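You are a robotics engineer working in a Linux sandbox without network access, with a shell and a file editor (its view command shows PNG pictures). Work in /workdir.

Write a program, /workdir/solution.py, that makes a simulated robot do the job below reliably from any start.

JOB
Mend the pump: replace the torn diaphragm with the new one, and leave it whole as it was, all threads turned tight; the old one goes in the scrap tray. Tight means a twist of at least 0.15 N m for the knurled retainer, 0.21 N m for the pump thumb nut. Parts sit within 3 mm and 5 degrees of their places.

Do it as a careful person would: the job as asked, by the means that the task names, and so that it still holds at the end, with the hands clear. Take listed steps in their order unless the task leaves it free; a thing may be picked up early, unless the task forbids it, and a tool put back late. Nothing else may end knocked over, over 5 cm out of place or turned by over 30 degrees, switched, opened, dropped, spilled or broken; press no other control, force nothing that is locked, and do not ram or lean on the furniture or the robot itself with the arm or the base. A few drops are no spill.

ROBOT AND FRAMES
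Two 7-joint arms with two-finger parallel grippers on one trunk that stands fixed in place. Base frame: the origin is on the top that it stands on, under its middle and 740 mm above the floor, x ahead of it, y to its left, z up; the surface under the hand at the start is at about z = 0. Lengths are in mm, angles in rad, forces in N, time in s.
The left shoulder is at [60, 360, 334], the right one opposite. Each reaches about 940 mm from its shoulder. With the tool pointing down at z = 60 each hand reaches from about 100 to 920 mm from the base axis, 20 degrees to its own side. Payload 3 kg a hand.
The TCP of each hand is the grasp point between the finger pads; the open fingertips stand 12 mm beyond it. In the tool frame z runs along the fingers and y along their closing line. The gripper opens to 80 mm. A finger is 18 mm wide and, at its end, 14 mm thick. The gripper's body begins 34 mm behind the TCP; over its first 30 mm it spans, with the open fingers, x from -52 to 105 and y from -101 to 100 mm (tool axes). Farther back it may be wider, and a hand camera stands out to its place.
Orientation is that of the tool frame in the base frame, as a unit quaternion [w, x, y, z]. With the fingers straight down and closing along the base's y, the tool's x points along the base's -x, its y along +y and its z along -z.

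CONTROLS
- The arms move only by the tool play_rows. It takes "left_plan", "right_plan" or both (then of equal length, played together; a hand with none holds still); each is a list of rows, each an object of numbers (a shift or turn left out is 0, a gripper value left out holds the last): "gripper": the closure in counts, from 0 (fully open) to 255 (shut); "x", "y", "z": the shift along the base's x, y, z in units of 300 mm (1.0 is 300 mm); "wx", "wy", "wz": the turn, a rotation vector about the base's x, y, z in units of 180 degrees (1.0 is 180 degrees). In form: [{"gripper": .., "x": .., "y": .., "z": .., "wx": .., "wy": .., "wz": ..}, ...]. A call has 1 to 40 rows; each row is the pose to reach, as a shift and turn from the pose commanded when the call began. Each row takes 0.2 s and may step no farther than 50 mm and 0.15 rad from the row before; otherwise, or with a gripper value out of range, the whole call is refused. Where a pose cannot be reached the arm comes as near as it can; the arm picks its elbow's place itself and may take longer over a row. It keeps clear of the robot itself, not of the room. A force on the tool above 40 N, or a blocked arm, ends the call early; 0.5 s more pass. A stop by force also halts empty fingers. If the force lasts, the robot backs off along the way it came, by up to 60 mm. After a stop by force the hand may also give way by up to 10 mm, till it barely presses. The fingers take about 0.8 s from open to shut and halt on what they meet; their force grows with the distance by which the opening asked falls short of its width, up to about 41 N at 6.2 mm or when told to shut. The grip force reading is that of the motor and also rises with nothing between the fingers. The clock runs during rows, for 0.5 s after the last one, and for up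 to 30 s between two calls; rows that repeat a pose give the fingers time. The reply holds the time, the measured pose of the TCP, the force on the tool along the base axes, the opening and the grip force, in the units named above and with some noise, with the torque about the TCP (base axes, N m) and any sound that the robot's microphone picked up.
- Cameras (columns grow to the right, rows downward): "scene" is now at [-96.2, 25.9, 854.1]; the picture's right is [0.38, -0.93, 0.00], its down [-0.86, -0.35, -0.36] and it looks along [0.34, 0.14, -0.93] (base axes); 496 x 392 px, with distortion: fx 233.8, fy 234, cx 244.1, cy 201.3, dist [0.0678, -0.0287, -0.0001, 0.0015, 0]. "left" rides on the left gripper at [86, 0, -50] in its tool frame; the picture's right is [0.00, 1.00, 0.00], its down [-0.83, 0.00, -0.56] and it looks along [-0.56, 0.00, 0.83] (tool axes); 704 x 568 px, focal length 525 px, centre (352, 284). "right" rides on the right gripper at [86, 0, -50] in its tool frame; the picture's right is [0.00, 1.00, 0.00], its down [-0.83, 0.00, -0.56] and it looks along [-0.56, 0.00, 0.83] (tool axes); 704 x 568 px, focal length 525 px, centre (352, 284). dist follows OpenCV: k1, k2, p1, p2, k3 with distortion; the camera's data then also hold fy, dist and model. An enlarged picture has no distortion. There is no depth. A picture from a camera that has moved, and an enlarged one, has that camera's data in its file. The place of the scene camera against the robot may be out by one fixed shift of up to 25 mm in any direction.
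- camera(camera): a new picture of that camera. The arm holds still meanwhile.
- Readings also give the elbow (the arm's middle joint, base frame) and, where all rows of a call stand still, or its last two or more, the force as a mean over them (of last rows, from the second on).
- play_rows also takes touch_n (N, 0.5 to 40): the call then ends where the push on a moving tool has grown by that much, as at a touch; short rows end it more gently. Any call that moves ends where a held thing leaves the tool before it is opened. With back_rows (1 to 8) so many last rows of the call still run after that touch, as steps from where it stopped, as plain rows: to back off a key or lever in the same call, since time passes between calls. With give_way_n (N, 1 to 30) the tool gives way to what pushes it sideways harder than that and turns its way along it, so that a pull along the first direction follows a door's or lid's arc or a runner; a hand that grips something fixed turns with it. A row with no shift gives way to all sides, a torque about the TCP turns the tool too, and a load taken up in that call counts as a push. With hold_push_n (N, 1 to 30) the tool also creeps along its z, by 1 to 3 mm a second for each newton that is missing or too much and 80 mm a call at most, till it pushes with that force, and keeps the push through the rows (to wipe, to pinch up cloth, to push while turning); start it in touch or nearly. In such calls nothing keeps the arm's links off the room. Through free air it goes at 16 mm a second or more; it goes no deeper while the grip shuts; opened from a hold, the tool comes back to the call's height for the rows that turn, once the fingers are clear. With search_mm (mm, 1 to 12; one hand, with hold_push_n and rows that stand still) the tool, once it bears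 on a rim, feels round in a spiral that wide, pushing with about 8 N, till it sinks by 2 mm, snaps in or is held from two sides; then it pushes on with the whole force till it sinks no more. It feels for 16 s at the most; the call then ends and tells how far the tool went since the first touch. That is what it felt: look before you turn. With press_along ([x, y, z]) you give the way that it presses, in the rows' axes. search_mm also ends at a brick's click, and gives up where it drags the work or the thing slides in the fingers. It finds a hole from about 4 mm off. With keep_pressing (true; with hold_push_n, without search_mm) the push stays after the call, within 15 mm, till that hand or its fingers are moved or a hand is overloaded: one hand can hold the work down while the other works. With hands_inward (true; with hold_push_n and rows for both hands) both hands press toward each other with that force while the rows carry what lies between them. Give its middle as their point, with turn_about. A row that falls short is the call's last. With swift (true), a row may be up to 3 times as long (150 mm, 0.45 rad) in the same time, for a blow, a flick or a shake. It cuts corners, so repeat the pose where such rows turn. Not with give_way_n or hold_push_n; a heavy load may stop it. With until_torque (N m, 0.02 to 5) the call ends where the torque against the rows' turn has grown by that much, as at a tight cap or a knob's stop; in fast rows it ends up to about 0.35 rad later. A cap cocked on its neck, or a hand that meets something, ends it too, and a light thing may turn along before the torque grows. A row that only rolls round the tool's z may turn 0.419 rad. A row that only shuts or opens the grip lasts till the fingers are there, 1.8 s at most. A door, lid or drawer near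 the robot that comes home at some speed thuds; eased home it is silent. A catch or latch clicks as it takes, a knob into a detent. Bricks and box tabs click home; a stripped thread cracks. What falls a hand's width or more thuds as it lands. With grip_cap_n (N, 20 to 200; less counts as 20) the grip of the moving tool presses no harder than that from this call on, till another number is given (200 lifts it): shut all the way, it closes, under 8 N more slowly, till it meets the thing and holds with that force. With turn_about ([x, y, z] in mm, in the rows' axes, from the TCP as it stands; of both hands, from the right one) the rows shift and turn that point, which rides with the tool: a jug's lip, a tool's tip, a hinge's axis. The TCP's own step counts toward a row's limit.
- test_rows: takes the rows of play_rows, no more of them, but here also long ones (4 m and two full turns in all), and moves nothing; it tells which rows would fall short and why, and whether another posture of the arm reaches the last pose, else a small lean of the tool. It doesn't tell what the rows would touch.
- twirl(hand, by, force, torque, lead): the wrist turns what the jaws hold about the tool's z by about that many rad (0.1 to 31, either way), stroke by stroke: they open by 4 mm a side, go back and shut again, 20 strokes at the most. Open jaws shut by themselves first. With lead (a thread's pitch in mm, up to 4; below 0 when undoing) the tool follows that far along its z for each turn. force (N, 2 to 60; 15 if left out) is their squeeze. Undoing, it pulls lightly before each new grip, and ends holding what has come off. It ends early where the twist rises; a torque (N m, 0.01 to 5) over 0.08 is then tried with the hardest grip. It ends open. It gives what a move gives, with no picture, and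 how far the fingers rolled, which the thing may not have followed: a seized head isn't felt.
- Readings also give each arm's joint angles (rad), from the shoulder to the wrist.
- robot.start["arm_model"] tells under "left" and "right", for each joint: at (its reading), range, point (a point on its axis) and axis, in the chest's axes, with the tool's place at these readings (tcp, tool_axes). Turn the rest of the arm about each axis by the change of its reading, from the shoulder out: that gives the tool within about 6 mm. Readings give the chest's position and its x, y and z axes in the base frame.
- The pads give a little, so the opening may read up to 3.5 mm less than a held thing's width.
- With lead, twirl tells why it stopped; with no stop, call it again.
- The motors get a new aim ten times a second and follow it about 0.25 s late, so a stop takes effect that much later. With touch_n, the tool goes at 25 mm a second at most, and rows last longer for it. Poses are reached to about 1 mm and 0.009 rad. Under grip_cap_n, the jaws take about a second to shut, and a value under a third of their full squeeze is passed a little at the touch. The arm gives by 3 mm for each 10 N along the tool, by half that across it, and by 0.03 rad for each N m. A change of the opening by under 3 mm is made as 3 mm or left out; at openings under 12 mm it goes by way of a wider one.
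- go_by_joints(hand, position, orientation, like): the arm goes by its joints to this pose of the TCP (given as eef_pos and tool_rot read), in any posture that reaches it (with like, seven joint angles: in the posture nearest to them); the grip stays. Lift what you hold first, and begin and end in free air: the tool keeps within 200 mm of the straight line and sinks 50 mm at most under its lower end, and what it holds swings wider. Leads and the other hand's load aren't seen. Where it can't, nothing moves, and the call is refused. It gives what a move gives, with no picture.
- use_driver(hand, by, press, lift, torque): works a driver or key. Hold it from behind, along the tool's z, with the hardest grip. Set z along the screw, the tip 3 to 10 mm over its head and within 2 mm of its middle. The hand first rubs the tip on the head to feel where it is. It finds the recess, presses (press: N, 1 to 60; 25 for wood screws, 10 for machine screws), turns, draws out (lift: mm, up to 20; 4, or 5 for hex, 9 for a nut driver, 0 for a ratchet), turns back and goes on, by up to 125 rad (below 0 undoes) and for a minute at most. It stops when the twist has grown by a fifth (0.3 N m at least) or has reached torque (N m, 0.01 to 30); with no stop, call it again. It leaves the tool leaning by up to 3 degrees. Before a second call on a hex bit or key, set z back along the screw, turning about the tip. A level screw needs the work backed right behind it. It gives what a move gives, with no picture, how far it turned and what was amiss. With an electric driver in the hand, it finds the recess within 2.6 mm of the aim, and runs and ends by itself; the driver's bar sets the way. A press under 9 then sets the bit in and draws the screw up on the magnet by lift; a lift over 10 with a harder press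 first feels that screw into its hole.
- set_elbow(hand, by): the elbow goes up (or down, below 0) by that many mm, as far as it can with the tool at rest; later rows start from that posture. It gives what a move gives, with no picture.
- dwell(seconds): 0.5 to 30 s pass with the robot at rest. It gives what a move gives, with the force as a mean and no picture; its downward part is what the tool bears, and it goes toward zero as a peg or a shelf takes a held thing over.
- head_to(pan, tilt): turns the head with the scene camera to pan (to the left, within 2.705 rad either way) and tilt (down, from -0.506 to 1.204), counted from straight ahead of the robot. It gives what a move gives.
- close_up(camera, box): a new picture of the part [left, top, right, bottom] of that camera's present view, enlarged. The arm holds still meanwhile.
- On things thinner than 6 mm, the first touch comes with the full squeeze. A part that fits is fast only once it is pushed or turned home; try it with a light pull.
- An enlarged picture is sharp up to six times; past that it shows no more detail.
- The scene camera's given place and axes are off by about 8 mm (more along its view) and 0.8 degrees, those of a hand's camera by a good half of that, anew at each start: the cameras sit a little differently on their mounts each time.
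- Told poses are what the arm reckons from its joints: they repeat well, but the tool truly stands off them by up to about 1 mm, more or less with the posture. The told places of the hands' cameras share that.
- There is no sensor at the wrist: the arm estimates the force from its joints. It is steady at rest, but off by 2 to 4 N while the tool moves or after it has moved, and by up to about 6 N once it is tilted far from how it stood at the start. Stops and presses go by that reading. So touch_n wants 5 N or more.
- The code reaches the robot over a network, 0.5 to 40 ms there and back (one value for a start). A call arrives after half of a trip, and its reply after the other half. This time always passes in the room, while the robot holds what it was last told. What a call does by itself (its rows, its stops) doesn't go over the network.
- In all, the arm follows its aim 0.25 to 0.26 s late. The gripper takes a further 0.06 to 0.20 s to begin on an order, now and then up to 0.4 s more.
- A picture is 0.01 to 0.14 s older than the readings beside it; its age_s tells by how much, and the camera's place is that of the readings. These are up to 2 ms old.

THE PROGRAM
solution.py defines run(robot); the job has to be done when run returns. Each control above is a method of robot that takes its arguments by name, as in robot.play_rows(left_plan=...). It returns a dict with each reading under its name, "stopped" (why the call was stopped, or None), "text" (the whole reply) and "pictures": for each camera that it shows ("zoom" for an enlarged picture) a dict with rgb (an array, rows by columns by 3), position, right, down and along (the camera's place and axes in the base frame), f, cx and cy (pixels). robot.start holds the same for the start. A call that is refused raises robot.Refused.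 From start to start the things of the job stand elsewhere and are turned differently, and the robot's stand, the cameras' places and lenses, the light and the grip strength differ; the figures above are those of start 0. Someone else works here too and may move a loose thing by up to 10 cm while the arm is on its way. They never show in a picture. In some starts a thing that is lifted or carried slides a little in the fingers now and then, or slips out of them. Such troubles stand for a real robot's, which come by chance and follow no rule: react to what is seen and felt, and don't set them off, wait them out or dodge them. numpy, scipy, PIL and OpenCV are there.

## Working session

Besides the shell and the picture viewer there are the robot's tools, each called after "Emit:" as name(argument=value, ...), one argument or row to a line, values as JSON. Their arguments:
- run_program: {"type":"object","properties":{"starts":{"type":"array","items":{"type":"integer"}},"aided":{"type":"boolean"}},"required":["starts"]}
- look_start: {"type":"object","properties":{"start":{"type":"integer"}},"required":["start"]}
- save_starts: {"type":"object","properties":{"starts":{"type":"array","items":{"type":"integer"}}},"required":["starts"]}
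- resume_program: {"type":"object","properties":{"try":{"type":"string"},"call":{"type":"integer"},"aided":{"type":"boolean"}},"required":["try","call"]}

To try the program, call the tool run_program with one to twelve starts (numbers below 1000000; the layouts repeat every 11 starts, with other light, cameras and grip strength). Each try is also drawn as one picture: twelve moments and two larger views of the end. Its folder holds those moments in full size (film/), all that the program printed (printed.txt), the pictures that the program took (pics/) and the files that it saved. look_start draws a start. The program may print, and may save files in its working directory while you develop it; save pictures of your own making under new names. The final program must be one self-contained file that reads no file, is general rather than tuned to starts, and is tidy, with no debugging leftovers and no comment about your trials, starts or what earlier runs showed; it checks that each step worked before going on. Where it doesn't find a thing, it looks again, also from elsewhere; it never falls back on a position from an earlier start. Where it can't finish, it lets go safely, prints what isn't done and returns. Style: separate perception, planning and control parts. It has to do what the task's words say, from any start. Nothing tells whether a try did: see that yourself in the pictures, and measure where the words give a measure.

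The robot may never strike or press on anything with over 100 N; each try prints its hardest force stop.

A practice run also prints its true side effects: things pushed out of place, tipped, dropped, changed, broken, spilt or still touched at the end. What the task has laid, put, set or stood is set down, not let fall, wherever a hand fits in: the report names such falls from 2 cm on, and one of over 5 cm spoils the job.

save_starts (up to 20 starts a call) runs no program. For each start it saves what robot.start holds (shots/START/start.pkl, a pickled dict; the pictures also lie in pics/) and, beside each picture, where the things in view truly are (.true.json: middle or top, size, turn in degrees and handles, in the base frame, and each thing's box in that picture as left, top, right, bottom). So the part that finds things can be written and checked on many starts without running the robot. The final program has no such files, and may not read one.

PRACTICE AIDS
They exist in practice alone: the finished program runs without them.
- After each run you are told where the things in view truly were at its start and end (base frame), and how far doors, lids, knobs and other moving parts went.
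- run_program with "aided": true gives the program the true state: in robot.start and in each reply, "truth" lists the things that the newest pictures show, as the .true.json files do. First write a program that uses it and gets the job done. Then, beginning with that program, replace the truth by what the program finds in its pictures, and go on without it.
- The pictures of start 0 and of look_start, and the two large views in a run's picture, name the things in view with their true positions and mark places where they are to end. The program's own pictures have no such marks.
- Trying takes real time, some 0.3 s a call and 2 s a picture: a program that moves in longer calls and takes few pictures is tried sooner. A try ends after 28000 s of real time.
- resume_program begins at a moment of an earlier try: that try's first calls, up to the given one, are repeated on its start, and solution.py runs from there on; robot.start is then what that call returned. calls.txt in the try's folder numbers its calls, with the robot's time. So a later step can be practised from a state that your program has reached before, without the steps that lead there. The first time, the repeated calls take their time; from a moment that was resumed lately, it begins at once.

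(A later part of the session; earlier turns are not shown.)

```bash
cd /workdir; sed -n 1,330p src/f_job.py
```

```text
# --------------------------------------------------------------------------------------------
# The job
#
# The pump stands too near the left arm's base for a hand to work on it, so the right hand wheels
# it out first and puts it back at the end.  Only the left hand reaches the spares board.
# --------------------------------------------------------------------------------------------

def persist(action, recovery=None, attempts=8):
    """Do something; after trouble, set things right and do it again."""
    for attempt in range(attempts):
        try:
            if attempt and recovery:
                recovery()
            return action()
        except Trouble as trouble:
            print(f"Trouble: {trouble}.")
    raise Lost("that went wrong too often")


class Job:
    RESTS = {"left": level((330, 610), 380, -2.54), "right": level((400, -430), 330, np.pi)}
    SURVEYS = [level((470, -130), 400, np.pi), looking_at((300, -120), 490), looking_at((250, 170), 490)]
    PUMP_AREA, TRAY_AREA = level((180, 220), 0, -1.57), level((160, -110))
    BOARD_AREA, BOARD_LOOKOUT = level((200, 490), SPARE_HEIGHT), level((330, 610), 330, 0.79)
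    BOARD_LEVELS = (SPARE_HEIGHT, BOARD_TOP, 0)
    HUB, CROSSING = (225, 45), level((400, 250), 340, np.pi)
    HAND_OVER_ROOM, TUMBLING_ROOM = ring(48, 4, 25), ring(75, 4, 25)

    def __init__(self, robot):
        self.left, self.right = Arm(robot, "left"), Arm(robot, "right")
        self.nuts = [make_nut(x) for x in (STUD_X, -STUD_X)]
        self.covers = self.nuts + make_plates() + [make_retainer()]
        self.torn = make_diaphragm("torn diaphragm", BROWN, self.nuts[0])
        self.spare = make_diaphragm("new diaphragm", GREY, self.nuts[0])
        self.pump, self.tray = Pump(self.covers + [self.torn]), make_tray()
        self.floor = Floor()
        self.lying, self.obstacles, self.surveys = [], [], []
        self.tried, self.sighted = [], []
        self.home = self.home_view = None
        self.wheeled = False

    def steps(self):
        """What there is to do, in order."""
        def moving(verb, part, deliver):
            return f"{verb} the {part.name}", partial(self.transfer, self.right, part, deliver)

        return ([("bring the pump within reach", self.bring_out)]
                + [moving("take off", part, self.park) for part in self.covers]
                + [("scrap the torn diaphragm", self.discard), ("fetch the new diaphragm", self.fetch)]
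                + [moving("fit", part, self.fit) for part in [self.spare] + self.covers[::-1]]
                + [(f"check the twist of the {nut.name}", partial(self.retighten, nut))
                   for nut in self.nuts[::-1]]
                + [("put the pump back in its place", self.bring_home)])

    # Getting about and looking

    def things(self, besides=None):
        """What is known to stand on the table, without the parts at a given pose."""
        return [self.pump, self.tray] + self.obstacles + [
            part for part in self.lying
            if besides is None or distance(place_of(part.pose), place_of(besides)) > 15]

    def travel(self, arm, goal, then=(), tries=8):
        """Go to a pose from which the hand also reaches some further ones."""
        arm.unwind()
        arm.straighten()
        for route in plan_routes(self.floor, arm.path_through, arm.aim, goal)[:tries]:
            if arm.reaches(route + list(then)):
                arm.move(route)
                arm.straighten()
                return arm.settle()
        raise Unreachable(f"the {arm.side} arm has no way to {np.round(goal[:3, 3])}")

    def has_tried(self, pose):
        """Whether a like pose was tried since a hand last took or laid something."""
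        return any(distance(pose[:3, 3], other[:3, 3]) < 10 and angle_between(pose, other) < 0.2
                   for other in self.tried)

    def approach_way(self, arm, ways, height=HOVER, top=TRAVEL):
        """Go to hover over the start of the first way that the hand can go and rise from; gives that way."""
        for way in sorted(ways, key=lambda way: self.has_tried(way[0]))[:24]:
            self.tried.append(way[0])
            with suppress(Unreachable):
                self.travel(arm, hovering(way[0], height), way + [at_height(way[-1], top)],
                            tries=8 if len(ways) == 1 else 3)
                return way
        raise Trouble(f"the {arm.side} arm does not reach {np.round(ways[0][0][:3, 3])}")

    def approach(self, arm, poses, **heights):
        return self.approach_way(arm, [[pose] for pose in poses], **heights)[0]

    def view_from(self, arm, pose):
        self.travel(arm, pose)
        return arm.look()

    def views_from(self, arm, poses):
        for pose in poses:
            with suppress(Unreachable):
                yield self.view_from(arm, pose)

    def find(self, arm, thing, guesses, radius, views=(), finder=seek):
        """Find a thing in some views, else in new ones; gives the view that shows it."""
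        for view in chain(views, self.views_from(arm, plan_lookouts(self.floor, arm.base, place_of(guesses[0])))):
            sighting = best_of(finder(view, thing, guess, radius) for guess in guesses)
            if sighting:
                thing.pose = sighting.pose
                return view
        raise Lost(f"the {thing.name} is nowhere to be seen")

    def expect(self, view, thing, radius=12.0, heights=()):
        """Renew the pose of a thing that should be about where it was."""
        guesses = [at_height(thing.pose, z) for z in heights] or [thing.pose]
        sighting = best_of(seek_near(view, thing, guess, radius) for guess in guesses)
        if not sighting:
            raise Trouble(f"the {thing.name} is not as expected")
        thing.pose = sighting.pose

    def measure(self, arm, thing, views):
        """Learn from several views just where a thing is, and how the camera sits."""
        mount, error, pose = arm.eye.mount, arm.eye.error, thing.pose
        for _ in range(2):
            sightings = list(filter(None, (seek_near(view, thing, pose, 25) for view in views)))
            pose = calibrate(sightings, thing, pose[2, 3]) if sightings else pose
        if sum(bool(confirm(view, thing, pose)) for view in views) < 3:
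            arm.eye.mount, arm.eye.error = mount, error
            raise Trouble(f"the views of the {thing.name} do not agree")
        thing.pose = pose

    def withdraw(self, arm):
        """Bring a hand up into free air; it keeps a part that it carries."""
        if not arm.held and arm.opening < 60:
            arm.release(arm.opening + PLAY + arm.SQUEEZE)
        if arm.folding:
            arm.move([at_height(arm.aim, max(arm.aim[2, 3], 45))], 5.0)
            if arm.folding == 1:
                arm.move([arm.pose_at(arm.FOLDED)], 35.0)
            arm.fold([share for share in (0.8, 0.6, 0.4, 0.2) if share < arm.folding] + [0.0])
        elif arm.aim[2, 3] < TRAVEL:
            arm.rise(TRAVEL)

    def rest(self, arm):
        self.withdraw(arm)
        if arm is self.left and arm.aim[1, 3] < self.CROSSING[1, 3]:
            self.travel(arm, self.CROSSING)
        self.travel(arm, self.RESTS[arm.side])

    # Moving the pump

    def map_floor(self):
        self.floor = Floor()
        self.floor.note(self.surveys, [(self.pump.shape, self.home), (self.tray.shape, self.tray.pose)])

    def survey(self):
        arm = self.right
        self.surveys = [self.view_from(arm, pose) for pose in self.SURVEYS]
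        arm.eye.learn_table(self.surveys)
        view = self.find(arm, self.pump, [self.PUMP_AREA], 160, self.surveys[:0:-1], first_sight)
        if not self.wheeled:
            self.home, self.home_view = self.pump.pose, view
        self.find(arm, self.tray, [self.TRAY_AREA], 120, self.surveys[1:])
        self.map_floor()

    def wheel(self, moves):
        arm, grip = self.right, self.pump.pose @ Pump.MOTOR_GRIP
        hub, over = level(self.HUB, TRAVEL, yaw_of(grip)), at_height(grip, TRAVEL - 10)
        self.travel(arm, hub)
        for _ in range(3):
            if arm.reaches([over, grip]):
                break
            arm.raise_elbow(-60)
        arm.play([80.0])
        arm.move([over])
        arm.descend(grip, 48)
        arm.grasp(Pump.MOTOR_WIDTH)
        self.wheeled = True
        wheel_pump(arm, self.pump, moves)
        arm.move([at_height(arm.aim, TRAVEL - 10), turned(hub, yaw_of(arm.aim) - yaw_of(hub))])

    def bring_out(self):
        def attempt():
            self.survey()
            moves = plan_way_out(self.floor, self.tray, self.pump.pose)
            if moves:
                self.wheel(moves)
            above = at_height(self.pump.pose, 230)
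            self.measure(self.right, self.pump,
                         [self.view_from(self.right, turned(above, turn)) for turn in (1.2, 0, -1.2)])

        persist(partial(self.rest, self.left))
        persist(attempt, partial(self.withdraw, self.right))
        home = seek_near(self.home_view, self.pump, self.home, 20)
        tray = seek_near(self.surveys[1], self.tray, self.tray.pose, 20)
        self.home = home.pose if home else self.home
        self.tray.pose = tray.pose if tray else self.tray.pose
        self.map_floor()
        self.home_view, self.surveys = None, []

    def bring_home(self):
        def attempt():
            for tolerance in tolerances:
                self.find(arm, pump, [pump.pose], 120, [self.view_from(arm, self.SURVEYS[-1])])
                error = inverse(self.home) @ pump.pose
                if max(np.linalg.norm(place_of(error)), 60 * abs(yaw_of(error))) < tolerance:
                    return
                self.wheel(plan_way_back(self.floor, self.tray, pump.pose, self.home))
            raise Trouble("the pump is not back in its place")

        arm, pump, tolerances = self.right, self.pump, iter((2, 2.5, 5, 12, 20, 30))
        persist(attempt, partial(self.withdraw, arm))

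    # Moving parts

    def transfer(self, arm, part, deliver):
        def attempt():
            if part in self.pump.parts:
                self.take_off(part)
            elif part is self.torn and self.tray.holds(part.middle) and not part.dropped:
                return
            elif arm is self.left and distance(place_of(part.pose), arm.base) < 330:
                self.pick_up_close(arm, part)
            else:
                self.pick_up(arm, part)
            deliver(arm, part)

        persist(attempt, partial(self.recover, arm, part), attempts=16)

    def recover(self, arm, part):
        """End with empty fingers, knowing where the part, the pump and the tray are."""
        self.withdraw(arm)
        held = arm.held
        if held:
            self.park(arm, part)
        if arm is self.right:
            self.review_pump(part)
        astray = not held and part not in self.pump.parts
        if arm is self.right and (astray or part is self.torn):
            with suppress(Lost):
                self.find(arm, self.tray, [self.tray.pose], 120)
        if astray:
            self.locate(arm, part)

    def review_pump(self, part):
        """Find the pump anew, unless something hides it, and see whether a part is on it."""
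        arm, pump = self.right, self.pump
        self.withdraw(arm)
        view = self.view_from(arm, hovering(grip_on_pump(pump, part)))
        others = pump.without(part)
        pumps = [Pump(others), Pump(others + [part])]
        sighting = best_of(seek_near(view, each, pump.pose) for each in pumps)
        if not sighting:
            lookout = self.view_from(arm, self.SURVEYS[-1])
            sighting = best_of(seek(lookout, each, pump.pose, 130) for each in pumps)
        if sighting:
            shift, pump.pose = distance(place_of(sighting.pose), place_of(pump.pose)), sighting.pose
            if shift > 15:
                raise Trouble("the pump has been moved")
        if on_pump(view, pump, part, seated=False):
            self.forget(part)
            pump.assemble(others + [part])
        elif part in pump.parts:
            part.pose = at_height(pump.seat_of(part), 0)
            pump.assemble(others)

    def forget(self, part):
        self.lying = [other for other in self.lying if other is not part]

    def suspects(self, arm, part):
        """Places at which a part may lie that has gone astray, the likeliest first."""
        def allowed(points):
            weights = np.interp(self.floor.gaps(points), (-20, 0), (0.15, 1.0))
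            for place in places:
                weights[np.linalg.norm(points[..., :2] - place, axis=-1) < 30] = 0
            return weights

        last, places = level(place_of(part.pose), 0, yaw_of(part.pose)), []
        nooks = [*carry(self.pump.pose, Pump.NOOKS)[:, :2], place_of(self.tray.pose), place_of(last)]
        nooks += [place_of(other.pose) for other in self.lying]
        nooks.sort(key=partial(distance, place_of(last)))
        for view in self.views_from(arm, plan_lookouts(self.floor, arm.base, place_of(last))):
            for thing in [self.pump] + self.lying:
                view.cover(thing.shape, thing.pose)
            hint = hints(view, part, last, 330, allowed)[0]
            if hint.support > 0.1:
                nooks.insert(int(hint.support < 0.45), place_of(hint.pose))
            for place in nooks[:4]:
                if all(distance(place, other) > 20 for other in places):
                    places.append(place)
                    yield place
            del nooks[:4]

    def examine(self, arm, part, place, aside=0.0):
        """Look for a part from several sides of a place."""
        things = self.things()
        point = np.r_[place, heights_over(things, place, 0).max() + 12]
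        poses = plan_close_looks(self.floor, self.pump, arm.base, point, aside)
        views = list(islice(self.views_from(arm, poses), 3))
        return seek_fallen(views, part, place, things) if len(views) > 1 else Sighting(part.pose, 0.0, [])

    def search(self, arm, part, most):
        """Examine one place after the other for a part; gives the views that show it.

        A doubtful sighting gets a second look from other sides.  It counts for less on unknown
        ground, and where the part was believed to be before.
        """
        def worth(sighting):
            middle = part.middle_at(sighting.pose)
            return (sighting.support - 0.1 * (self.floor.gaps(middle[None])[0] < -5)
                    - 0.06 * sum(distance(middle, other) < 8 for other in self.sighted))

        sightings = []
        for count, place in enumerate(islice(self.suspects(arm, part), most)):
            sighting = self.examine(arm, part, place)
            if 0.38 < sighting.support < 0.75:
                second = self.examine(arm, part, part.middle_at(sighting.pose)[:2], aside=0.45)
                sighting = second if second.matches else sighting
            sightings += [sighting] * int(sighting.support > 0.48)
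            if max(map(worth, sightings), default=0) > max(0.45, 0.6 - 0.015 * count):
                break
        if not sightings:
            raise Lost(f"the {part.name} is nowhere to be seen")
        best = max(sightings, key=worth)
        part.pose = best.pose
        self.sighted.append(part.middle)
        return [match.view.behind([]) for match in best.matches]

    def locate(self, arm, part, places=40):
        """Find a part that has fallen or been moved, the room round it, and what it has knocked aside."""
        self.forget(part)
        views = []
        if arm is self.left and part.pose[1, 3] > self.CROSSING[1, 3]:
```

```bash
cd /workdir; sed -n 330,620p src/f_job.py
```

```text
        if arm is self.left and part.pose[1, 3] > self.CROSSING[1, 3]:
            with suppress(Lost):
                views = [self.find(arm, part, [at_height(part.pose, z) for z in self.BOARD_LEVELS], 200)]
        views = views or self.search(arm, part, places)
        part.astray = True
        self.lying.append(part)
        self.floor.note(views, [(thing.shape, thing.pose) for thing in self.things()], part.middle[:2], 150)
        for other in [each for each in self.lying if each not in (part, self.torn)]:
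            if any(is_gone(view, other) for view in views):
                with suppress(Lost):
                    self.locate(arm, other, places=4)

    def take_off(self, part):
        arm, pump = self.right, self.pump
        self.approach(arm, [grip_on_pump(pump, part)])
        arm.play([part.width + PLAY])
        view = arm.look()
        self.expect(view, pump)
        if not on_pump(view, pump, part, seated=False):
            raise Trouble(f"the {part.name} is not on the pump")
        arm.descend(grip_on_pump(pump, part))
        part.pose = pump.seat_of(part)
        if part.thread:
            Spanner(arm, part, part.pose).undo()
            part.pose = raised(arm.pose, -part.grip)
        else:
            arm.grasp(part.width)
        arm.take(part)
        pump.assemble(pump.without(part))
        self.withdraw(arm)

    def pick_up(self, arm, part):
        things = [thing for thing in self.things(None if part.astray else part.pose) if thing is not part]
        grips = plan_grips(self.floor, things, arm.base, part)
        if part.astray and (not grips or self.has_tried(grips[0])
                            or assess(self.floor, things, grips[:1], part.width + PLAY)[0] < 0):
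            pushes = plan_pushes(self.floor, things, arm.base, part)
            if pushes:
                self.shove(arm, part, pushes)
                raise Trouble(f"the {part.name} had to be shoved into the open")
        if not grips:
            raise Lost(f"the {part.name} lies so that no hand can grip it")
        grip = self.approach(arm, grips)
        arm.play([part.width + PLAY])
        if not part.astray:
            grip = inverse(part.pose) @ grip
            self.expect(arm.look(), part)
            grip = part.pose @ grip
        self.lift(arm, part, grip, HOVER if part.astray else 30)

    def shove(self, arm, part, pushes):
        start, end = self.approach_way(arm, pushes)
        shift = end[:3, 3] - start[:3, 3]
        arm.play([0.0])
        arm.descend(start, HOVER)
        arm.play(arm.path_through([shifted(arm.aim, shift)], 5.0), touch_n=12.0)
        part.pose = shifted(part.pose, (*(place_of(arm.pose) - place_of(start)), 0))
        arm.move([hovering(shifted(arm.aim, -0.05 * shift))])

    def pick_up_close(self, arm, part):
        arm.play([80.0])
        self.travel(arm, arm.pose_at(arm.STRETCHED))
        arm.fold((0.5, 1.0))
        views = [arm.look()]
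        for pose in plan_close_views(arm.base, part):
            arm.move([pose])
            views.append(arm.look())
        if arm.eye.error > 2:
            self.measure(arm, part, views)
        else:
            sighting = seek_fallen(views[1:], part, part.middle[:2], [])
            if sighting.support < 0.35:
                raise Trouble(f"the {part.name} is not as expected")
            part.pose = sighting.pose
        grip = min(plan_close_grips(arm.base, part), key=self.has_tried)
        self.tried.append(grip)
        self.lift(arm, part, grip, 18)

    def lift(self, arm, part, grip, gently):
        arm.descend(grip, gently, spare=5.0 if tilt_of(part.pose) < 0.1 else 2.0)
        if arm.is_square_to(part):
            arm.grasp(part.width)
        else:
            arm.grasp(part.shape.top, part.width + 4)
        arm.take(part)
        self.forget(part)
        self.tried, self.sighted, part.astray = [], [], False
        self.withdraw(arm)

    def lay(self, arm, part, pose, resting):
        """Lower a part to where it rests at this height with the hand at this pose, and let go."""
        arm.move([raised(pose, 14)])
        arm.lower(raised(pose, -min(resting + 4, table_gap(pose, part.width + PLAY))))
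        early = arm.pose[2, 3] - pose[2, 3]
        if early > 11:
            self.obstacles.append(Thing("something", part.shape, part.colour, 0, pose @ arm.hold))
            part.stand = None
            raise Trouble(f"something is in the way of the {part.name}")
        part.pose = level(place_of(arm.pose @ arm.hold), resting if early > -2.5 else 0,
                          yaw_of(arm.pose @ arm.hold))
        arm.release(part.width + PLAY)
        self.lying.append(part)
        self.tried = []

    def spot_for(self, part, askew):
        """Where to lay a part; one that is held askew needs room for the hand to lean."""
        if part.stand in self.lying and not askew and not part.stand.astray:
            return raised(part.stand.pose, part.stand.shape.top)
        stand, things = self.spare.stand, self.things()
        if stand in self.lying:
            things.append(Thing("hand-over", self.HAND_OVER_ROOM, GREY, 0, stand.pose))
        room = self.TUMBLING_ROOM if askew else self.HAND_OVER_ROOM if part is stand else part.shape
        return plan_spot(self.floor, things, part, room)

    def park(self, arm, part):
        """Lay a part aside.  One that is held too far askew is set on its edge and left to tip."""
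        spot = self.spot_for(part, tilt_of(arm.hold) > 0.35)
        if arm is self.left and arm.aim[1, 3] > self.CROSSING[1, 3]:
            self.travel(arm, self.CROSSING)
        pose = self.approach(arm, plan_layings(self.floor, self.things(spot), arm.base, part, spot, arm.hold))
        self.lay(arm, part, pose, spot[2, 3])
        arm.move([raised(arm.aim, 25), hovering(pose)])
        if tilt_of(pose @ arm.hold) > 0.15:
            raise Trouble(f"the {part.name} may not stand upright yet")
        self.expect(arm.look(), part)
        if arm is self.left:
            part.pose = turned(part.pose, yaw_of(spot) - yaw_of(part.pose))

    def scrap(self, arm, part):
        things = [thing for thing in self.things() if thing is not self.tray]
        poses = plan_scrapping(self.floor, things, arm.base, self.tray, arm.hold)
        pose = inverse(self.tray.pose) @ self.approach(arm, poses, height=2 * HOVER, top=HOVER)
        lookout = arm.aim
        self.expect(arm.look(), self.tray)
        pose = self.tray.pose @ pose
        arm.move([raised(pose, 50), raised(pose, 14)])
        arm.lower(pose)
        part.pose, part.dropped = level(place_of(arm.pose @ arm.hold), TRAY_FLOOR), False
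        arm.release(part.width + 8)
        self.lying.append(part)
        arm.move([raised(pose, 50), lookout])
        view = arm.look()
        self.expect(view, self.tray)
        self.expect(view, part, 25)
        if not self.tray.holds(part.middle):
            raise Trouble(f"the {part.name} is not in the tray")

    def discard(self):
        try:
            self.transfer(self.right, self.torn, self.scrap)
        except Lost:
            if self.right.held or not self.tray.holds(self.torn.middle):
                raise
            print("The torn diaphragm has fallen into the tray and stays as it lies.")

    def fetch(self):
        arm = self.left
        persist(partial(self.rest, self.right))
        view = persist(partial(self.view_from, arm, self.BOARD_LOOKOUT))
        arm.eye.learn_table([view])
        self.find(arm, self.spare, [self.BOARD_AREA], 150, [view], first_sight)
        self.transfer(arm, self.spare, self.park)
        persist(partial(self.rest, arm))

    # Putting the pump together

    def fit(self, arm, part):
        pump, seat = self.pump, self.pump.seat_of(part)

        def entry(offset):
            return shifted(at_height(seat, part.pin), (*offset, 0)) @ inverse(arm.hold)

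        for offset in np.vstack([(0, 0), circle(1.4, corners=6)[[0, 3, 1, 4, 2, 5]]]):
            if angle_between(np.eye(4), arm.hold) > 0.1 or abs(arm.hold[0, 3]) > 8:
                raise Trouble(f"the {part.name} is held askew")
            self.travel(arm, raised(entry(offset), 14))
            if part.period:
                view = self.see_hold(arm)
                if part.dropped and is_upside_down(view, part, view.hand @ arm.hold):
                    self.turn_over(arm, part)
                    raise Trouble(f"the {part.name} had to be turned over")
            if Spanner(arm, part, seat).start(entry(offset)) if part.thread else slip_on(arm, entry(offset)):
                break
        else:
            raise Trouble(f"the {part.name} does not go on")
        if part.thread:
            arm.held = None
            pump.assemble(pump.parts + [part])
            Spanner(arm, part, seat).do_up()
        else:
            self.push_home(arm, part, seat)
            pump.assemble(pump.parts + [part])
        self.inspect(part)

    def see_hold(self, arm):
        view, plate = arm.look(), arm.held
        hold = in_hand(view, plate, arm.hold)
        if hold is None or tilt_of(hold) > 0.1:
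            raise Trouble(f"the {plate.name} has shifted in the fingers")
        arm.hold = hold
        return view

    def go_to_room(self, arm, hands):
        """Go over a place at which the hand can take some poses against a plate; gives the plate's pose."""
        for spot in plan_room(self.floor, self.things(), arm.base, hands):
            poses = [spot @ hand for hand in hands]
            with suppress(Unreachable):
                self.travel(arm, raised(poses[0], 40), poses + [at_height(poses[-1], TRAVEL)], tries=2)
                return spot
        raise Lost(f"there is no room to turn the {arm.held.name} over")

    def turn_over(self, arm, plate):
        """Lay a plate down, take it by one end, stand it on the other and let it tip over."""
        spot = self.go_to_room(arm, [inverse(arm.hold), BY_END])
        self.lay(arm, plate, spot @ inverse(arm.hold), 0)
        arm.move([raised(arm.aim, 45), raised(spot @ BY_END, 45)])
        self.lift(arm, plate, spot @ BY_END, 15)
        spot = self.go_to_room(arm, [on_end(plate)])
        self.lay(arm, plate, spot @ on_end(plate), 0)
        plate.pose = spot
        arm.move([raised(arm.aim, 60)], 8.0)
        self.travel(arm, level(place_of(spot), TRAVEL, -np.pi / 2))

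    def push_home(self, arm, part, seat):
        """Slide a part that is over its pins down to its seat, and let go."""
        arm.move([at_height(seat @ inverse(arm.hold), arm.aim[2, 3])])
        for _ in range(3):
            goal = (seat @ inverse(arm.hold))[2, 3]
            if not arm.lower(at_height(arm.aim, goal - 5), touch=12.0):
                raise Trouble(f"nothing bears the {part.name}")
            if part.period:
                self.see_hold(arm)
            short = (arm.pose @ arm.hold)[2, 3] - seat[2, 3]
            if short < (2.0 if part.period else 8.0):
                part.pose = seat
                return arm.release(part.width + PLAY)
            arm.rub(0.8)
        raise Trouble(f"the {part.name} sticks on its way down")

    def inspect(self, part):
        arm = self.right
        arm.move([raised(arm.aim, 30), hovering(grip_on_pump(self.pump, part))])
        view = arm.look()
        self.expect(view, self.pump)
        if not on_pump(view, self.pump, part, seated=True):
            raise Trouble(f"the {part.name} does not sit in its place")

    def retighten(self, nut):
        def attempt():
            self.approach(arm, [grip_on_pump(pump, nut)])
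            self.expect(arm.look(), pump)
            arm.descend(grip_on_pump(pump, nut))
            Spanner(arm, nut, pump.seat_of(nut)).do_up()
            self.inspect(nut)

        arm, pump = self.right, self.pump
        persist(attempt, partial(self.review_pump, nut), attempts=4)

    def finish(self):
        """Lay down what is still held, and bring both hands clear."""
        for arm in (self.left, self.right):
            with suppress(Trouble, Lost):
                self.withdraw(arm)
                if arm.held:
                    self.park(arm, arm.held)
            with suppress(Trouble, Lost):
                self.rest(arm)


def run(robot):
    job = Job(robot)
    steps = job.steps()
    for index, (_, step) in enumerate(steps):
        try:
            step()
        except Lost as reason:
            print(f"Giving up: {reason}.  Not done: {'; '.join(name for name, _ in steps[index:])}.")
            break
    else:
        print("The pump is mended.")
    job.finish()
```

```bash
cd /workdir; cat src/d_plan.py
```

```text
# --------------------------------------------------------------------------------------------
# Planning
# --------------------------------------------------------------------------------------------

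BASES = {"left": np.array([60.0, 360.0]), "right": np.array([60.0, -360.0])}
TRAVEL = 185.0      # a hand at this height, and what it holds, passes over the pump
OVERHEAD = 335.0    # and at this one over everything
HOVER = 80.0        # from so far above, the camera looks straight at what is then gripped
PLAY = 14.0         # how much wider than a part the fingers open
WHEELING_LAG = 2.5  # by so much the pump falls short of a run
LEANS = (-0.85, 0.48)  # so far a hand on the table may lean from its camera, and toward it
ALL_TURNS = np.pi / 8 * np.arange(-7, 9)
MAST_CLEARANCE = 85.0
BY_END = leaning(level((-38, 0), 15.5), LEANS[0])  # a grip on a plate, in its frame
ROBOT_ZONE = 170.0  # behind this x stand only the arms and the mast, which the robot itself avoids
CAMERA, CAMERA_AXIS = np.array([86.0, 0.0, 50.0]), np.array([-0.561, 0.0, -0.828])
FOREARM = np.array([(-60.0, 130.0, -30.0)])  # where it bulges, from the wrist, with x away from the base
PALM = Shape([Solid(box(-22, 22, -101, 101), 34, 150), Solid(box(-52, -22, -15, 15), 46, 150),
              Solid(box(70, 105, -25, 25), 45, 150)])


def finger_points(opening):
    return np.array([(x, side * (opening / 2 + y), z) for x in (-9, 9) for side in (1, -1)
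                     for y, z in ((0, -FINGERTIP), (7, -FINGERTIP), (14, -FINGERTIP), (20, 10))])


def palm_points():
    """Points on the outside of a hand's body, of its box and camera, and of the wrist."""
    body = list(product((-22, 22), np.linspace(-101, 101, 9), [34]))
    body += product((-22, 22), np.linspace(-101, 101, 5), [95])
    mounted = [(x, y, 45) for x in (-52, 70, 105) for y in (-25, 25)]
    return np.vstack([body, mounted] + [lifted(circle(52, corners=8), z) for z in (150, 240, 320)])


def hand_points(opening):
    return np.vstack([finger_points(opening), palm_points()])


def carry_all(poses, points):
    poses = np.asarray(poses)
    return np.einsum("nij,mj->nmi", poses[:, :3, :3], points) + poses[:, None, :3, 3]


def shortfall(have, want):
    return np.maximum(0.0, np.subtract(want, have)) ** 2


def floor_gap(floor, points, taper=0.0):
    """The least gap to unknown things; with a `taper` they are taken to narrow from a hand's width up."""
    gaps = floor.gaps(points) + taper * np.maximum(points[..., 2] - 100, 0)
    return np.where(points[..., 0] > ROBOT_ZONE, gaps, np.inf).min(-1)


def table_gap(pose, opening):
    """How far a hand may still sink before it is too near the table."""
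    return min(carry(pose, finger_points(opening))[:, 2].min() - 0.6, carry(pose, palm_points())[:, 2].min() - 5)


def nearness(gap):
    return 4 * shortfall(gap, 10) + 200 * shortfall(gap, 4)


def crowding(floor, things, points):
    """For each set of points, a cost for coming near unknown ground or the things."""
    return shortfall(floor_gap(floor, points), 20) + sum(nearness(thing.gaps(points).min(-1)) for thing in things)


def hovering(grip, height=HOVER):
    return grip @ frame((0, 0, height))


def grip_on_pump(pump, part):
    seat = pump.seat_of(part)
    return at_height(seat, max(part.lowest, seat[2, 3] + part.grip))


def looking_at(place, reach, yaw=np.pi, lean=0.595):
    """The hand's pose that aims its camera at a place; at the usual lean, from straight above."""
    return leaning(level(place, 0, yaw), -lean) @ frame(-CAMERA - reach * CAMERA_AXIS)


def forearm_gap(floor, base, pose):
    wrist = carry(pose, (0, 0, 210))
    return floor_gap(floor, carry(level(wrist, wrist[2], bearing(place_of(pose) - base)), FOREARM))


def with_room(floor, base, poses):
    return [pose for pose in poses
            if min(floor.gaps(carry(pose, hand_points(80))).min(), forearm_gap(floor, base, pose)) > 10]


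def plan_lookouts(floor, base, place):
    """Poses from which to look for a thing: aimed at a place, then round about it."""
    poses = [looking_at(place + offset, 445, yaw, lean)
             for yaw, lean in ((np.pi, 0.595), (-1.8, 0.45), (np.pi, 0.0), (1.2, 0.2))
             for offset in ((0, 0), (130, 60), (60, -140), (-90, 0))]
    return with_room(floor, base, poses)


def plan_close_looks(floor, pump, base, point, aside):
    """Poses from which to see a point from several sides, the near ones first."""
    facing = bearing(base - point[:2]) + aside
    sides = ((0, 0.595), (1.3, 0.1), (-1.3, 0.1), (0, 0.1), (2.3, 0.1), (-2.3, 0.1), (1.3, 0.595), (-1.3, 0.595))
    poses = [raised(looking_at(point, reach, facing + turn, lean), point[2])
             for reach in (290, 445) for turn, lean in sides]
    return with_room(floor, base, [pose for pose in poses if pump.shows([point], carry(pose, CAMERA))[0]])


def beside_base(base, azimuth, radius, z, lean=0.0):
    """A hand's pose by its bearing and distance from a base, with the camera on the far side."""
    return leaning(level(base + radius * heading(azimuth), z, azimuth), lean)


def lean_at(radius):
    """How far a hand has to lean at some distance from its base."""
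    return np.clip((230 - radius) / 400, 0, 0.2)


def plan_close_views(base, part):
    """Poses from which to see a part that lies close by a base."""
    azimuth, radius = bearing(place_of(part.pose) - base), distance(place_of(part.pose), base)
    outlook = beside_base(base, azimuth, radius + 55, 75, lean_at(radius) / 2)
    return [turned(outlook, 0.4), turned(outlook, -0.4),
            beside_base(base, azimuth, radius + 15, 52, lean_at(radius))]


def plan_close_grips(base, part):
    """Poses in which to grip a part on or by the spares board, those most across its axis first."""
    way, height = part.middle[:2] - base, part.middle[2]
    lean, ground = lean_at(np.linalg.norm(way)), BOARD_TOP * (height > BOARD_TOP - 1)
    z = max(height + 3, ground + FINGERTIP + 0.6 + 5 * lean)
    grips = [leaning(level(part.middle, z, bearing(way) + turn), lean) for turn in (0, 0.2, -0.2, 0.4, -0.4)]
    return sorted(grips, key=lambda grip: round(abs(grip[:3, 1] @ part.pose[:3, 2]), 2))


def wheeled(pose, turn, run):
    """Where the pump stands after a turn about its tail and a run along its length."""
    return turned(pose @ frame(Pump.TAIL), turn) @ frame((run, 0, 0) - Pump.TAIL)


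def wheeling_path(pose, moves, turn_step=0.05, run_step=10.0):
    """The pump's poses along some moves, each of them a turn or a run."""
    path = [pose]
    for turn, run in moves:
        count = int(np.ceil(max(abs(turn) / turn_step, abs(run) / run_step)))
        path += [wheeled(path[-1], turn * k / count, run * k / count) for k in range(1, count + 1)]
    return path


def cost_of_wheeling(floor, tray, pose, moves):
    """A cost for how near the pump and the hand on it come to other things on their way."""
    path = wheeling_path(pose, moves, 0.1, 25.0)
    corners, hands = (carry_all(path, points) for points in
                      (Pump.SOLE, carry(Pump.MOTOR_GRIP, hand_points(80))))
    return np.max(crowding(floor, [tray], corners) + crowding(floor, [tray], hands)
                  + 2 * shortfall(tray.gaps(corners).min(1), 20))


def plan_way_out(floor, tray, home):
    """Moves that bring the pump to where the right hand has room to turn on its nuts."""
    swing = lifted(circle(108, corners=24), TRAVEL)

    def cost_of_place(turn, run):
        pose = wheeled(home, turn, run)
        nuts = carry(pose, [(STUD_X, 0, 0), (-STUD_X, 0, 0)])
        return (shortfall(np.linalg.norm(nuts[:, :2] - BASES["left"], axis=1).min(), 252)
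                + shortfall(np.linalg.norm(nuts, axis=1).min(), 238)
                + 1e4 * shortfall(0.5, abs(wrapped(yaw_of(pose) + 1.35)))
                + 0.1 * crowding(floor, [], (nuts[:, None] + swing).reshape(-1, 3))
                + 10 * abs(turn) + 0.1 * run + 30 * bool(turn or run))

    places = sorted((cost_of_place(turn, run), turn, run)
                    for turn in 0.05 * np.arange(-30, 31) for run in range(0, 300, 6))
    least, moves = np.inf, []
    for cost, turn, run in places:
        if cost >= least:
            break
        cost += cost_of_wheeling(floor, tray, home, [(turn, 0), (0, run)])
        if cost < least:
            least, moves = cost, [move for move in ((turn, 0), (0, run)) if any(move)]
    return moves


def plan_way_back(floor, tray, pose, home):
    """Moves that bring the pump to its home: make room if need be, aim it, run it, turn it straight."""
    def way_after(first):
        start = wheeled(pose, 0, first)
        way = carry(inverse(start), carry(home, Pump.TAIL))[:2] - Pump.TAIL[:2]
        aim = wrapped(bearing(way), period=np.pi) if abs(way[1]) > 1.0 else 0.0
        run = way @ heading(aim)
        return [(0, first), (aim, 0), (0, run + np.clip(run, -WHEELING_LAG, WHEELING_LAG)),
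                (wrapped(yaw_of(home) - yaw_of(pose) - aim), 0)]

    def cost(moves):
        return cost_of_wheeling(floor, tray, pose, moves) + 2000 * moves[1][0] ** 2 + 2 * abs(moves[0][1])

    return min(map(way_after, range(-80, 45, 5)), key=cost)


def plan_spot(floor, things, part, shape):
    """A pose on the table with room for a shape, and for the hand that lays the part there."""
    spots = np.array([level((x, y), 0, yaw) for x in range(280, 700, 8) for y in range(-230, 0, 10)
                      for yaw in (-1.57, -1.87, -1.27)
                      if 345 < distance((x, y), BASES["right"]) < 700])
    hand = hand_points(part.width + PLAY) + (0, 0, max(part.grip, FINGERTIP))
    body = np.vstack([shape.points[::10], shape.face[::2] * (0.7, 0.3, 0)]) * (1, 1, 0)
    cost = crowding(floor, things, carry_all(spots, np.vstack([hand, body])))
    return spots[np.argmin(cost + 0.5 * spots[:, 0, 3] + 20 * np.abs(spots[:, 0, 0]))]


def assess(floor, things, poses, opening, hover=HOVER):
    """For each pose that a hand comes down to, the least gap to anything, and a cost for coming near."""
    hands = carry_all(poses, np.vstack([hand_points(opening), palm_points() + (0, 0, hover)]))
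    edges = np.vstack([carry(thing.pose, thing.shape.points[::5]) for thing in things])
    known = [thing.gaps(hands).min(1) for thing in things] + [PALM.gaps(carry_all(inverse(poses), edges)).min(1)]
    unknown, mast = floor_gap(floor, hands, 0.5), np.linalg.norm(hands[..., :2], axis=2).min(1)
    return np.min(known + [unknown], 0), (sum(map(nearness, known)) + shortfall(mast, MAST_CLEARANCE)
                                          + shortfall(floor_gap(floor, hands), 20) + 200 * shortfall(unknown, 0))


def awkwardness(floor, base, pose):
    """A cost for a pose in which the arm is cramped or twisted, or its forearm lacks room."""
    outward = bearing(place_of(pose) - base)
    wrist, beyond = carry(pose, [(0, 0, 210), (0, 0, 600)])
    roll = wrapped(yaw_of(pose) - outward - np.sign(base[1]) * 2.35)
    return (shortfall(distance(wrist[:2], base), 310) + 4 * shortfall((beyond[:2] - base) @ heading(outward), 310)
            + 500 * shortfall(2.0, abs(roll)) + 4 * shortfall(forearm_gap(floor, base, pose), 40))


def rank_poses(floor, things, base, poses, opening, liking):
    """A hand's poses in the order to try them, without those that lack room which others have."""
    gaps, costs = assess(floor, things, poses, opening)
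    order = np.argsort(costs + liking + [awkwardness(floor, base, pose) for pose in poses])
    return [poses[index] for index in order if gaps[index] > min(gaps.max(), 0) - 4]


def possible_grips(part):
    """The hand's poses round a part, each with a cost for the work that is left to do after it.

    The fingers close across the part's axis.  For a part that is astray the hand may also lean
    about their closing line; as a last resort it takes a small part from above as that lies.
    """
    half, flat = part.shape.top / 2, abs(part.pose[2, 2])
    turns = (0, np.pi) if part.period or flat < 0.8 else ALL_TURNS
    slides = (0, -16, 16, -33, 33) if part.period and part.astray else (0,)
    leans = np.pi / 30 * np.arange(1, 4 if part.period else 31) if part.astray else []
    for turn, slide in product(turns, slides):
        middle = part.pose @ level((slide, 0), half, turn)
        cost = (600 if part.period else 20) * abs(turn) + 40 * abs(slide)
        yield hovering(middle, part.grip - half), cost
        for lean in np.r_[leans, np.negative(leans)]:
            left_over = abs(lean - np.clip(lean, *LEANS))
            yield (raised(leaning(middle, lean), flat * (part.grip - half)),
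                   cost + 400 + 300 * abs(lean) + 3000 * left_over)
    if part.thread and flat < 0.95:
        for turn in ALL_TURNS:
            yield level(part.middle, part.middle[2], turn), 5000


def plan_grips(floor, things, base, part):
    """The hand's poses in which to grip a part that lies about, the best first."""
    opening, poses, liking = part.width + PLAY, [], []
    for pose, cost in possible_grips(part):
        rise = max(0.0, -table_gap(pose, opening))
        if tilt_of(pose) > -LEANS[0] or rise > 8:
            continue
        overlap = part.middle[2] + FINGERTIP - pose[2, 3] - rise
        for more in [0] + [more for more in (4, 8) if part.astray and more <= overlap + 0.5]:
            poses.append(raised(pose, rise + more))
            liking.append(cost + 600 * tilt_of(pose) ** 2 + 30 * (rise + more) ** 2)
    return poses and rank_poses(floor, things, base, poses, opening, liking)


def pushing_poses(part, angle):
    """The poses of a shut hand behind a part, to push it toward an angle, each with a cost."""
    edges = carry(part.pose, part.shape.points)
    back = ((edges - part.middle)[:, :2] @ heading(angle)).min() - 19
    for aside, turn, lean, z in product((0, 13, -13) if part.period else (0, 4, -4), (np.pi / 2, -np.pi / 2),
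                                        (0, 0.2, -0.2, 0.4, -0.4, -0.6), (0.7, 7)):
        pose = leaning(level(part.middle, 0, angle) @ level((back, aside), 0, turn), lean)
        pose = raised(pose, z - carry(pose, finger_points(0))[:, 2].min())
        if z < edges[:, 2].max() - 3 and table_gap(pose, 0) > 0:
            yield pose, 20 * abs(aside) + 500 * abs(lean) + 10 * z


def plan_pushes(floor, things, base, part):
    """Ways for a hand to shove a part to where it is easier to grip, the best first."""
    def hindrance(shift):
        grips = [level(part.middle + shift, max(part.grip, FINGERTIP), yaw + turn)
                 for turn in ((0, np.pi) if part.period else ALL_TURNS)]
        return min(assess(floor, things, grips, part.width + PLAY)[1]
                   + [awkwardness(floor, base, grip) for grip in grips])

    yaw = yaw_of((part if part.period else things[0]).pose)
    core, worth, pushes = carry(part.pose, part.shape.core), hindrance(0) / 2 - 200, []
    for angle, run in product(yaw + ALL_TURNS[3::4] if part.period else yaw + ALL_TURNS[1::2], (50, 100, 150)):
        way = np.outer(np.linspace(0, run, 5), (*heading(angle), 0))
        left = hindrance(way[-1])
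        if left < worth and all(thing.gaps(core + way[:, None]).min() > -2 for thing in things):
            for pose, cost in pushing_poses(part, angle):
                gaps, costs = assess(floor, things, [shifted(pose, shift) for shift in way], 0)
                if gaps.min() > -2:
                    cost += left + 3 * run + costs.max() + awkwardness(floor, base, pose)
                    pushes.append((cost, [pose, shifted(pose, way[-1])]))
    return [way for _, way in sorted(pushes, key=lambda push: push[0])]


def setting_down(part, hold, lean):
    """The pose of a leaning hand whose part touches the table, with its middle over the origin."""
    hand = leaning(np.eye(4), lean)
    x, y, _ = part.middle_at(hand @ hold)
    return shifted(hand, (-x, -y, -carry(hand @ hold, part.shape.points)[:, 2].min()))


def plan_layings(floor, things, base, part, spot, hold):
    """The hand's poses that lay a held part on a spot, as upright as the hand can hold it."""
    hand = setting_down(part, hold, np.clip(-pitch_of(hold), *LEANS))
    poses = [turned(spot, turn - yaw_of(hand @ hold)) @ hand for turn in ALL_TURNS]
    liking = (3000 if part.period else 20) * np.abs(ALL_TURNS)
    return rank_poses(floor, things, base, poses, part.width + PLAY, liking)


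def on_end(plate):
    """The hand's pose that stands a plate, gripped `BY_END`, on its other end, leaning past upright.

    It is given in the frame of the plate as that lies after tipping over.
    """
    return shifted(setting_down(plate, inverse(BY_END), 1.02), (-40, 0, 0))


def plan_room(floor, things, base, hands):
    """Poses of a plate on the table with room for a hand in some poses against it, the best first."""
    spots = np.array([level((x, y), 0, yaw) for x in range(330, 640, 20) for y in range(-220, 0, 20)
                      for yaw in ALL_TURNS])
    footprint = [(x, y, 0) for x, y in product(range(-60, 61, 20), range(-45, 46, 18))]
    cost = 5 * crowding(floor, things, carry_all(spots, footprint))
    spots, cost = spots[np.argsort(cost)[:1000]], np.sort(cost)[:1000]
    for poses in (spots @ hand for hand in hands):
        cost += assess(floor, things, poses, 65, 15)[1] + [awkwardness(floor, base, pose) for pose in poses]
        cost += 3 * shortfall(floor_gap(floor, carry_all(poses, palm_points())), 45)
    return spots[np.argsort(cost)[:40]]


def plan_scrapping(floor, things, base, tray, hold):
    """The hand's poses that lay a held diaphragm in the tray, leaning where the arm needs it."""
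    outward = bearing(place_of(tray.pose) - base)
    place = place_of(tray.pose) + 12 * heading(outward)
    choices = [(turn, lean) for turn in np.linspace(-1.6, 1.6, 9) for lean in (0, 0.12, 0.24, 0.36)]
    poses = []
    for turn, lean in choices:
        pose = leaning(level(place, 0, outward + np.pi + turn), -lean)
        fingers, palm, rim = (carry(pose, points)[:, 2].min() for points in
                              (finger_points(60), palm_points(), carry(hold, lifted(circle(26), 0))))
        poses.append(raised(pose, max(TRAY_FLOOR + 2.5 - min(fingers, rim), tray.shape.top + 3 - palm)))
    liking = [20 * abs(turn) + 300 * lean for turn, lean in choices]
    return rank_poses(floor, things, base, poses, 60, liking)


def plan_routes(floor, path_through, start, goal):
    """Ways for a hand from one pose to another, as lists of poses, the best first."""
    if (distance(place_of(start), place_of(goal)) < 15 and start[2, 3] > goal[2, 3] - 15
            and angle_between(start, goal) < 0.2):
        return [[goal]]
    up, over = (at_height(pose, max(pose[2, 3], TRAVEL)) for pose in (start, goal))
    high_up, high_over = (at_height(pose, max(pose[2, 3], OVERHEAD)) for pose in (start, goal))
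    corners = [level((x, y), TRAVEL, yaw) for x in (240, 290) for y in (-140, -90, -40, 40)
               for yaw in (yaw_of(start), yaw_of(goal))]
    ways = [[], [high_up], [high_over], [high_up, high_over]]
    ways += [[corner] for corner in corners]
    ways += [[corner, at_height(corner, OVERHEAD)] for corner in corners if goal[2, 3] > 300]
    ways += [[at_height(corner, OVERHEAD), corner] for corner in corners if start[2, 3] > 300]
    hand = hand_points(80)

    def cost(way):
        path = np.array(path_through([up] + way + [over], 30.0, 0.3))
        path = path[path[:, 2, 3] > TRAVEL - 1]
        length = np.linalg.norm(np.diff(path[:, :3, 3], axis=0), axis=1).sum()
        return length + 2 * crowding(floor, [], carry_all(path, hand)).max()

    return [[up] + way + [over, goal] for way in sorted(ways, key=cost)]
```

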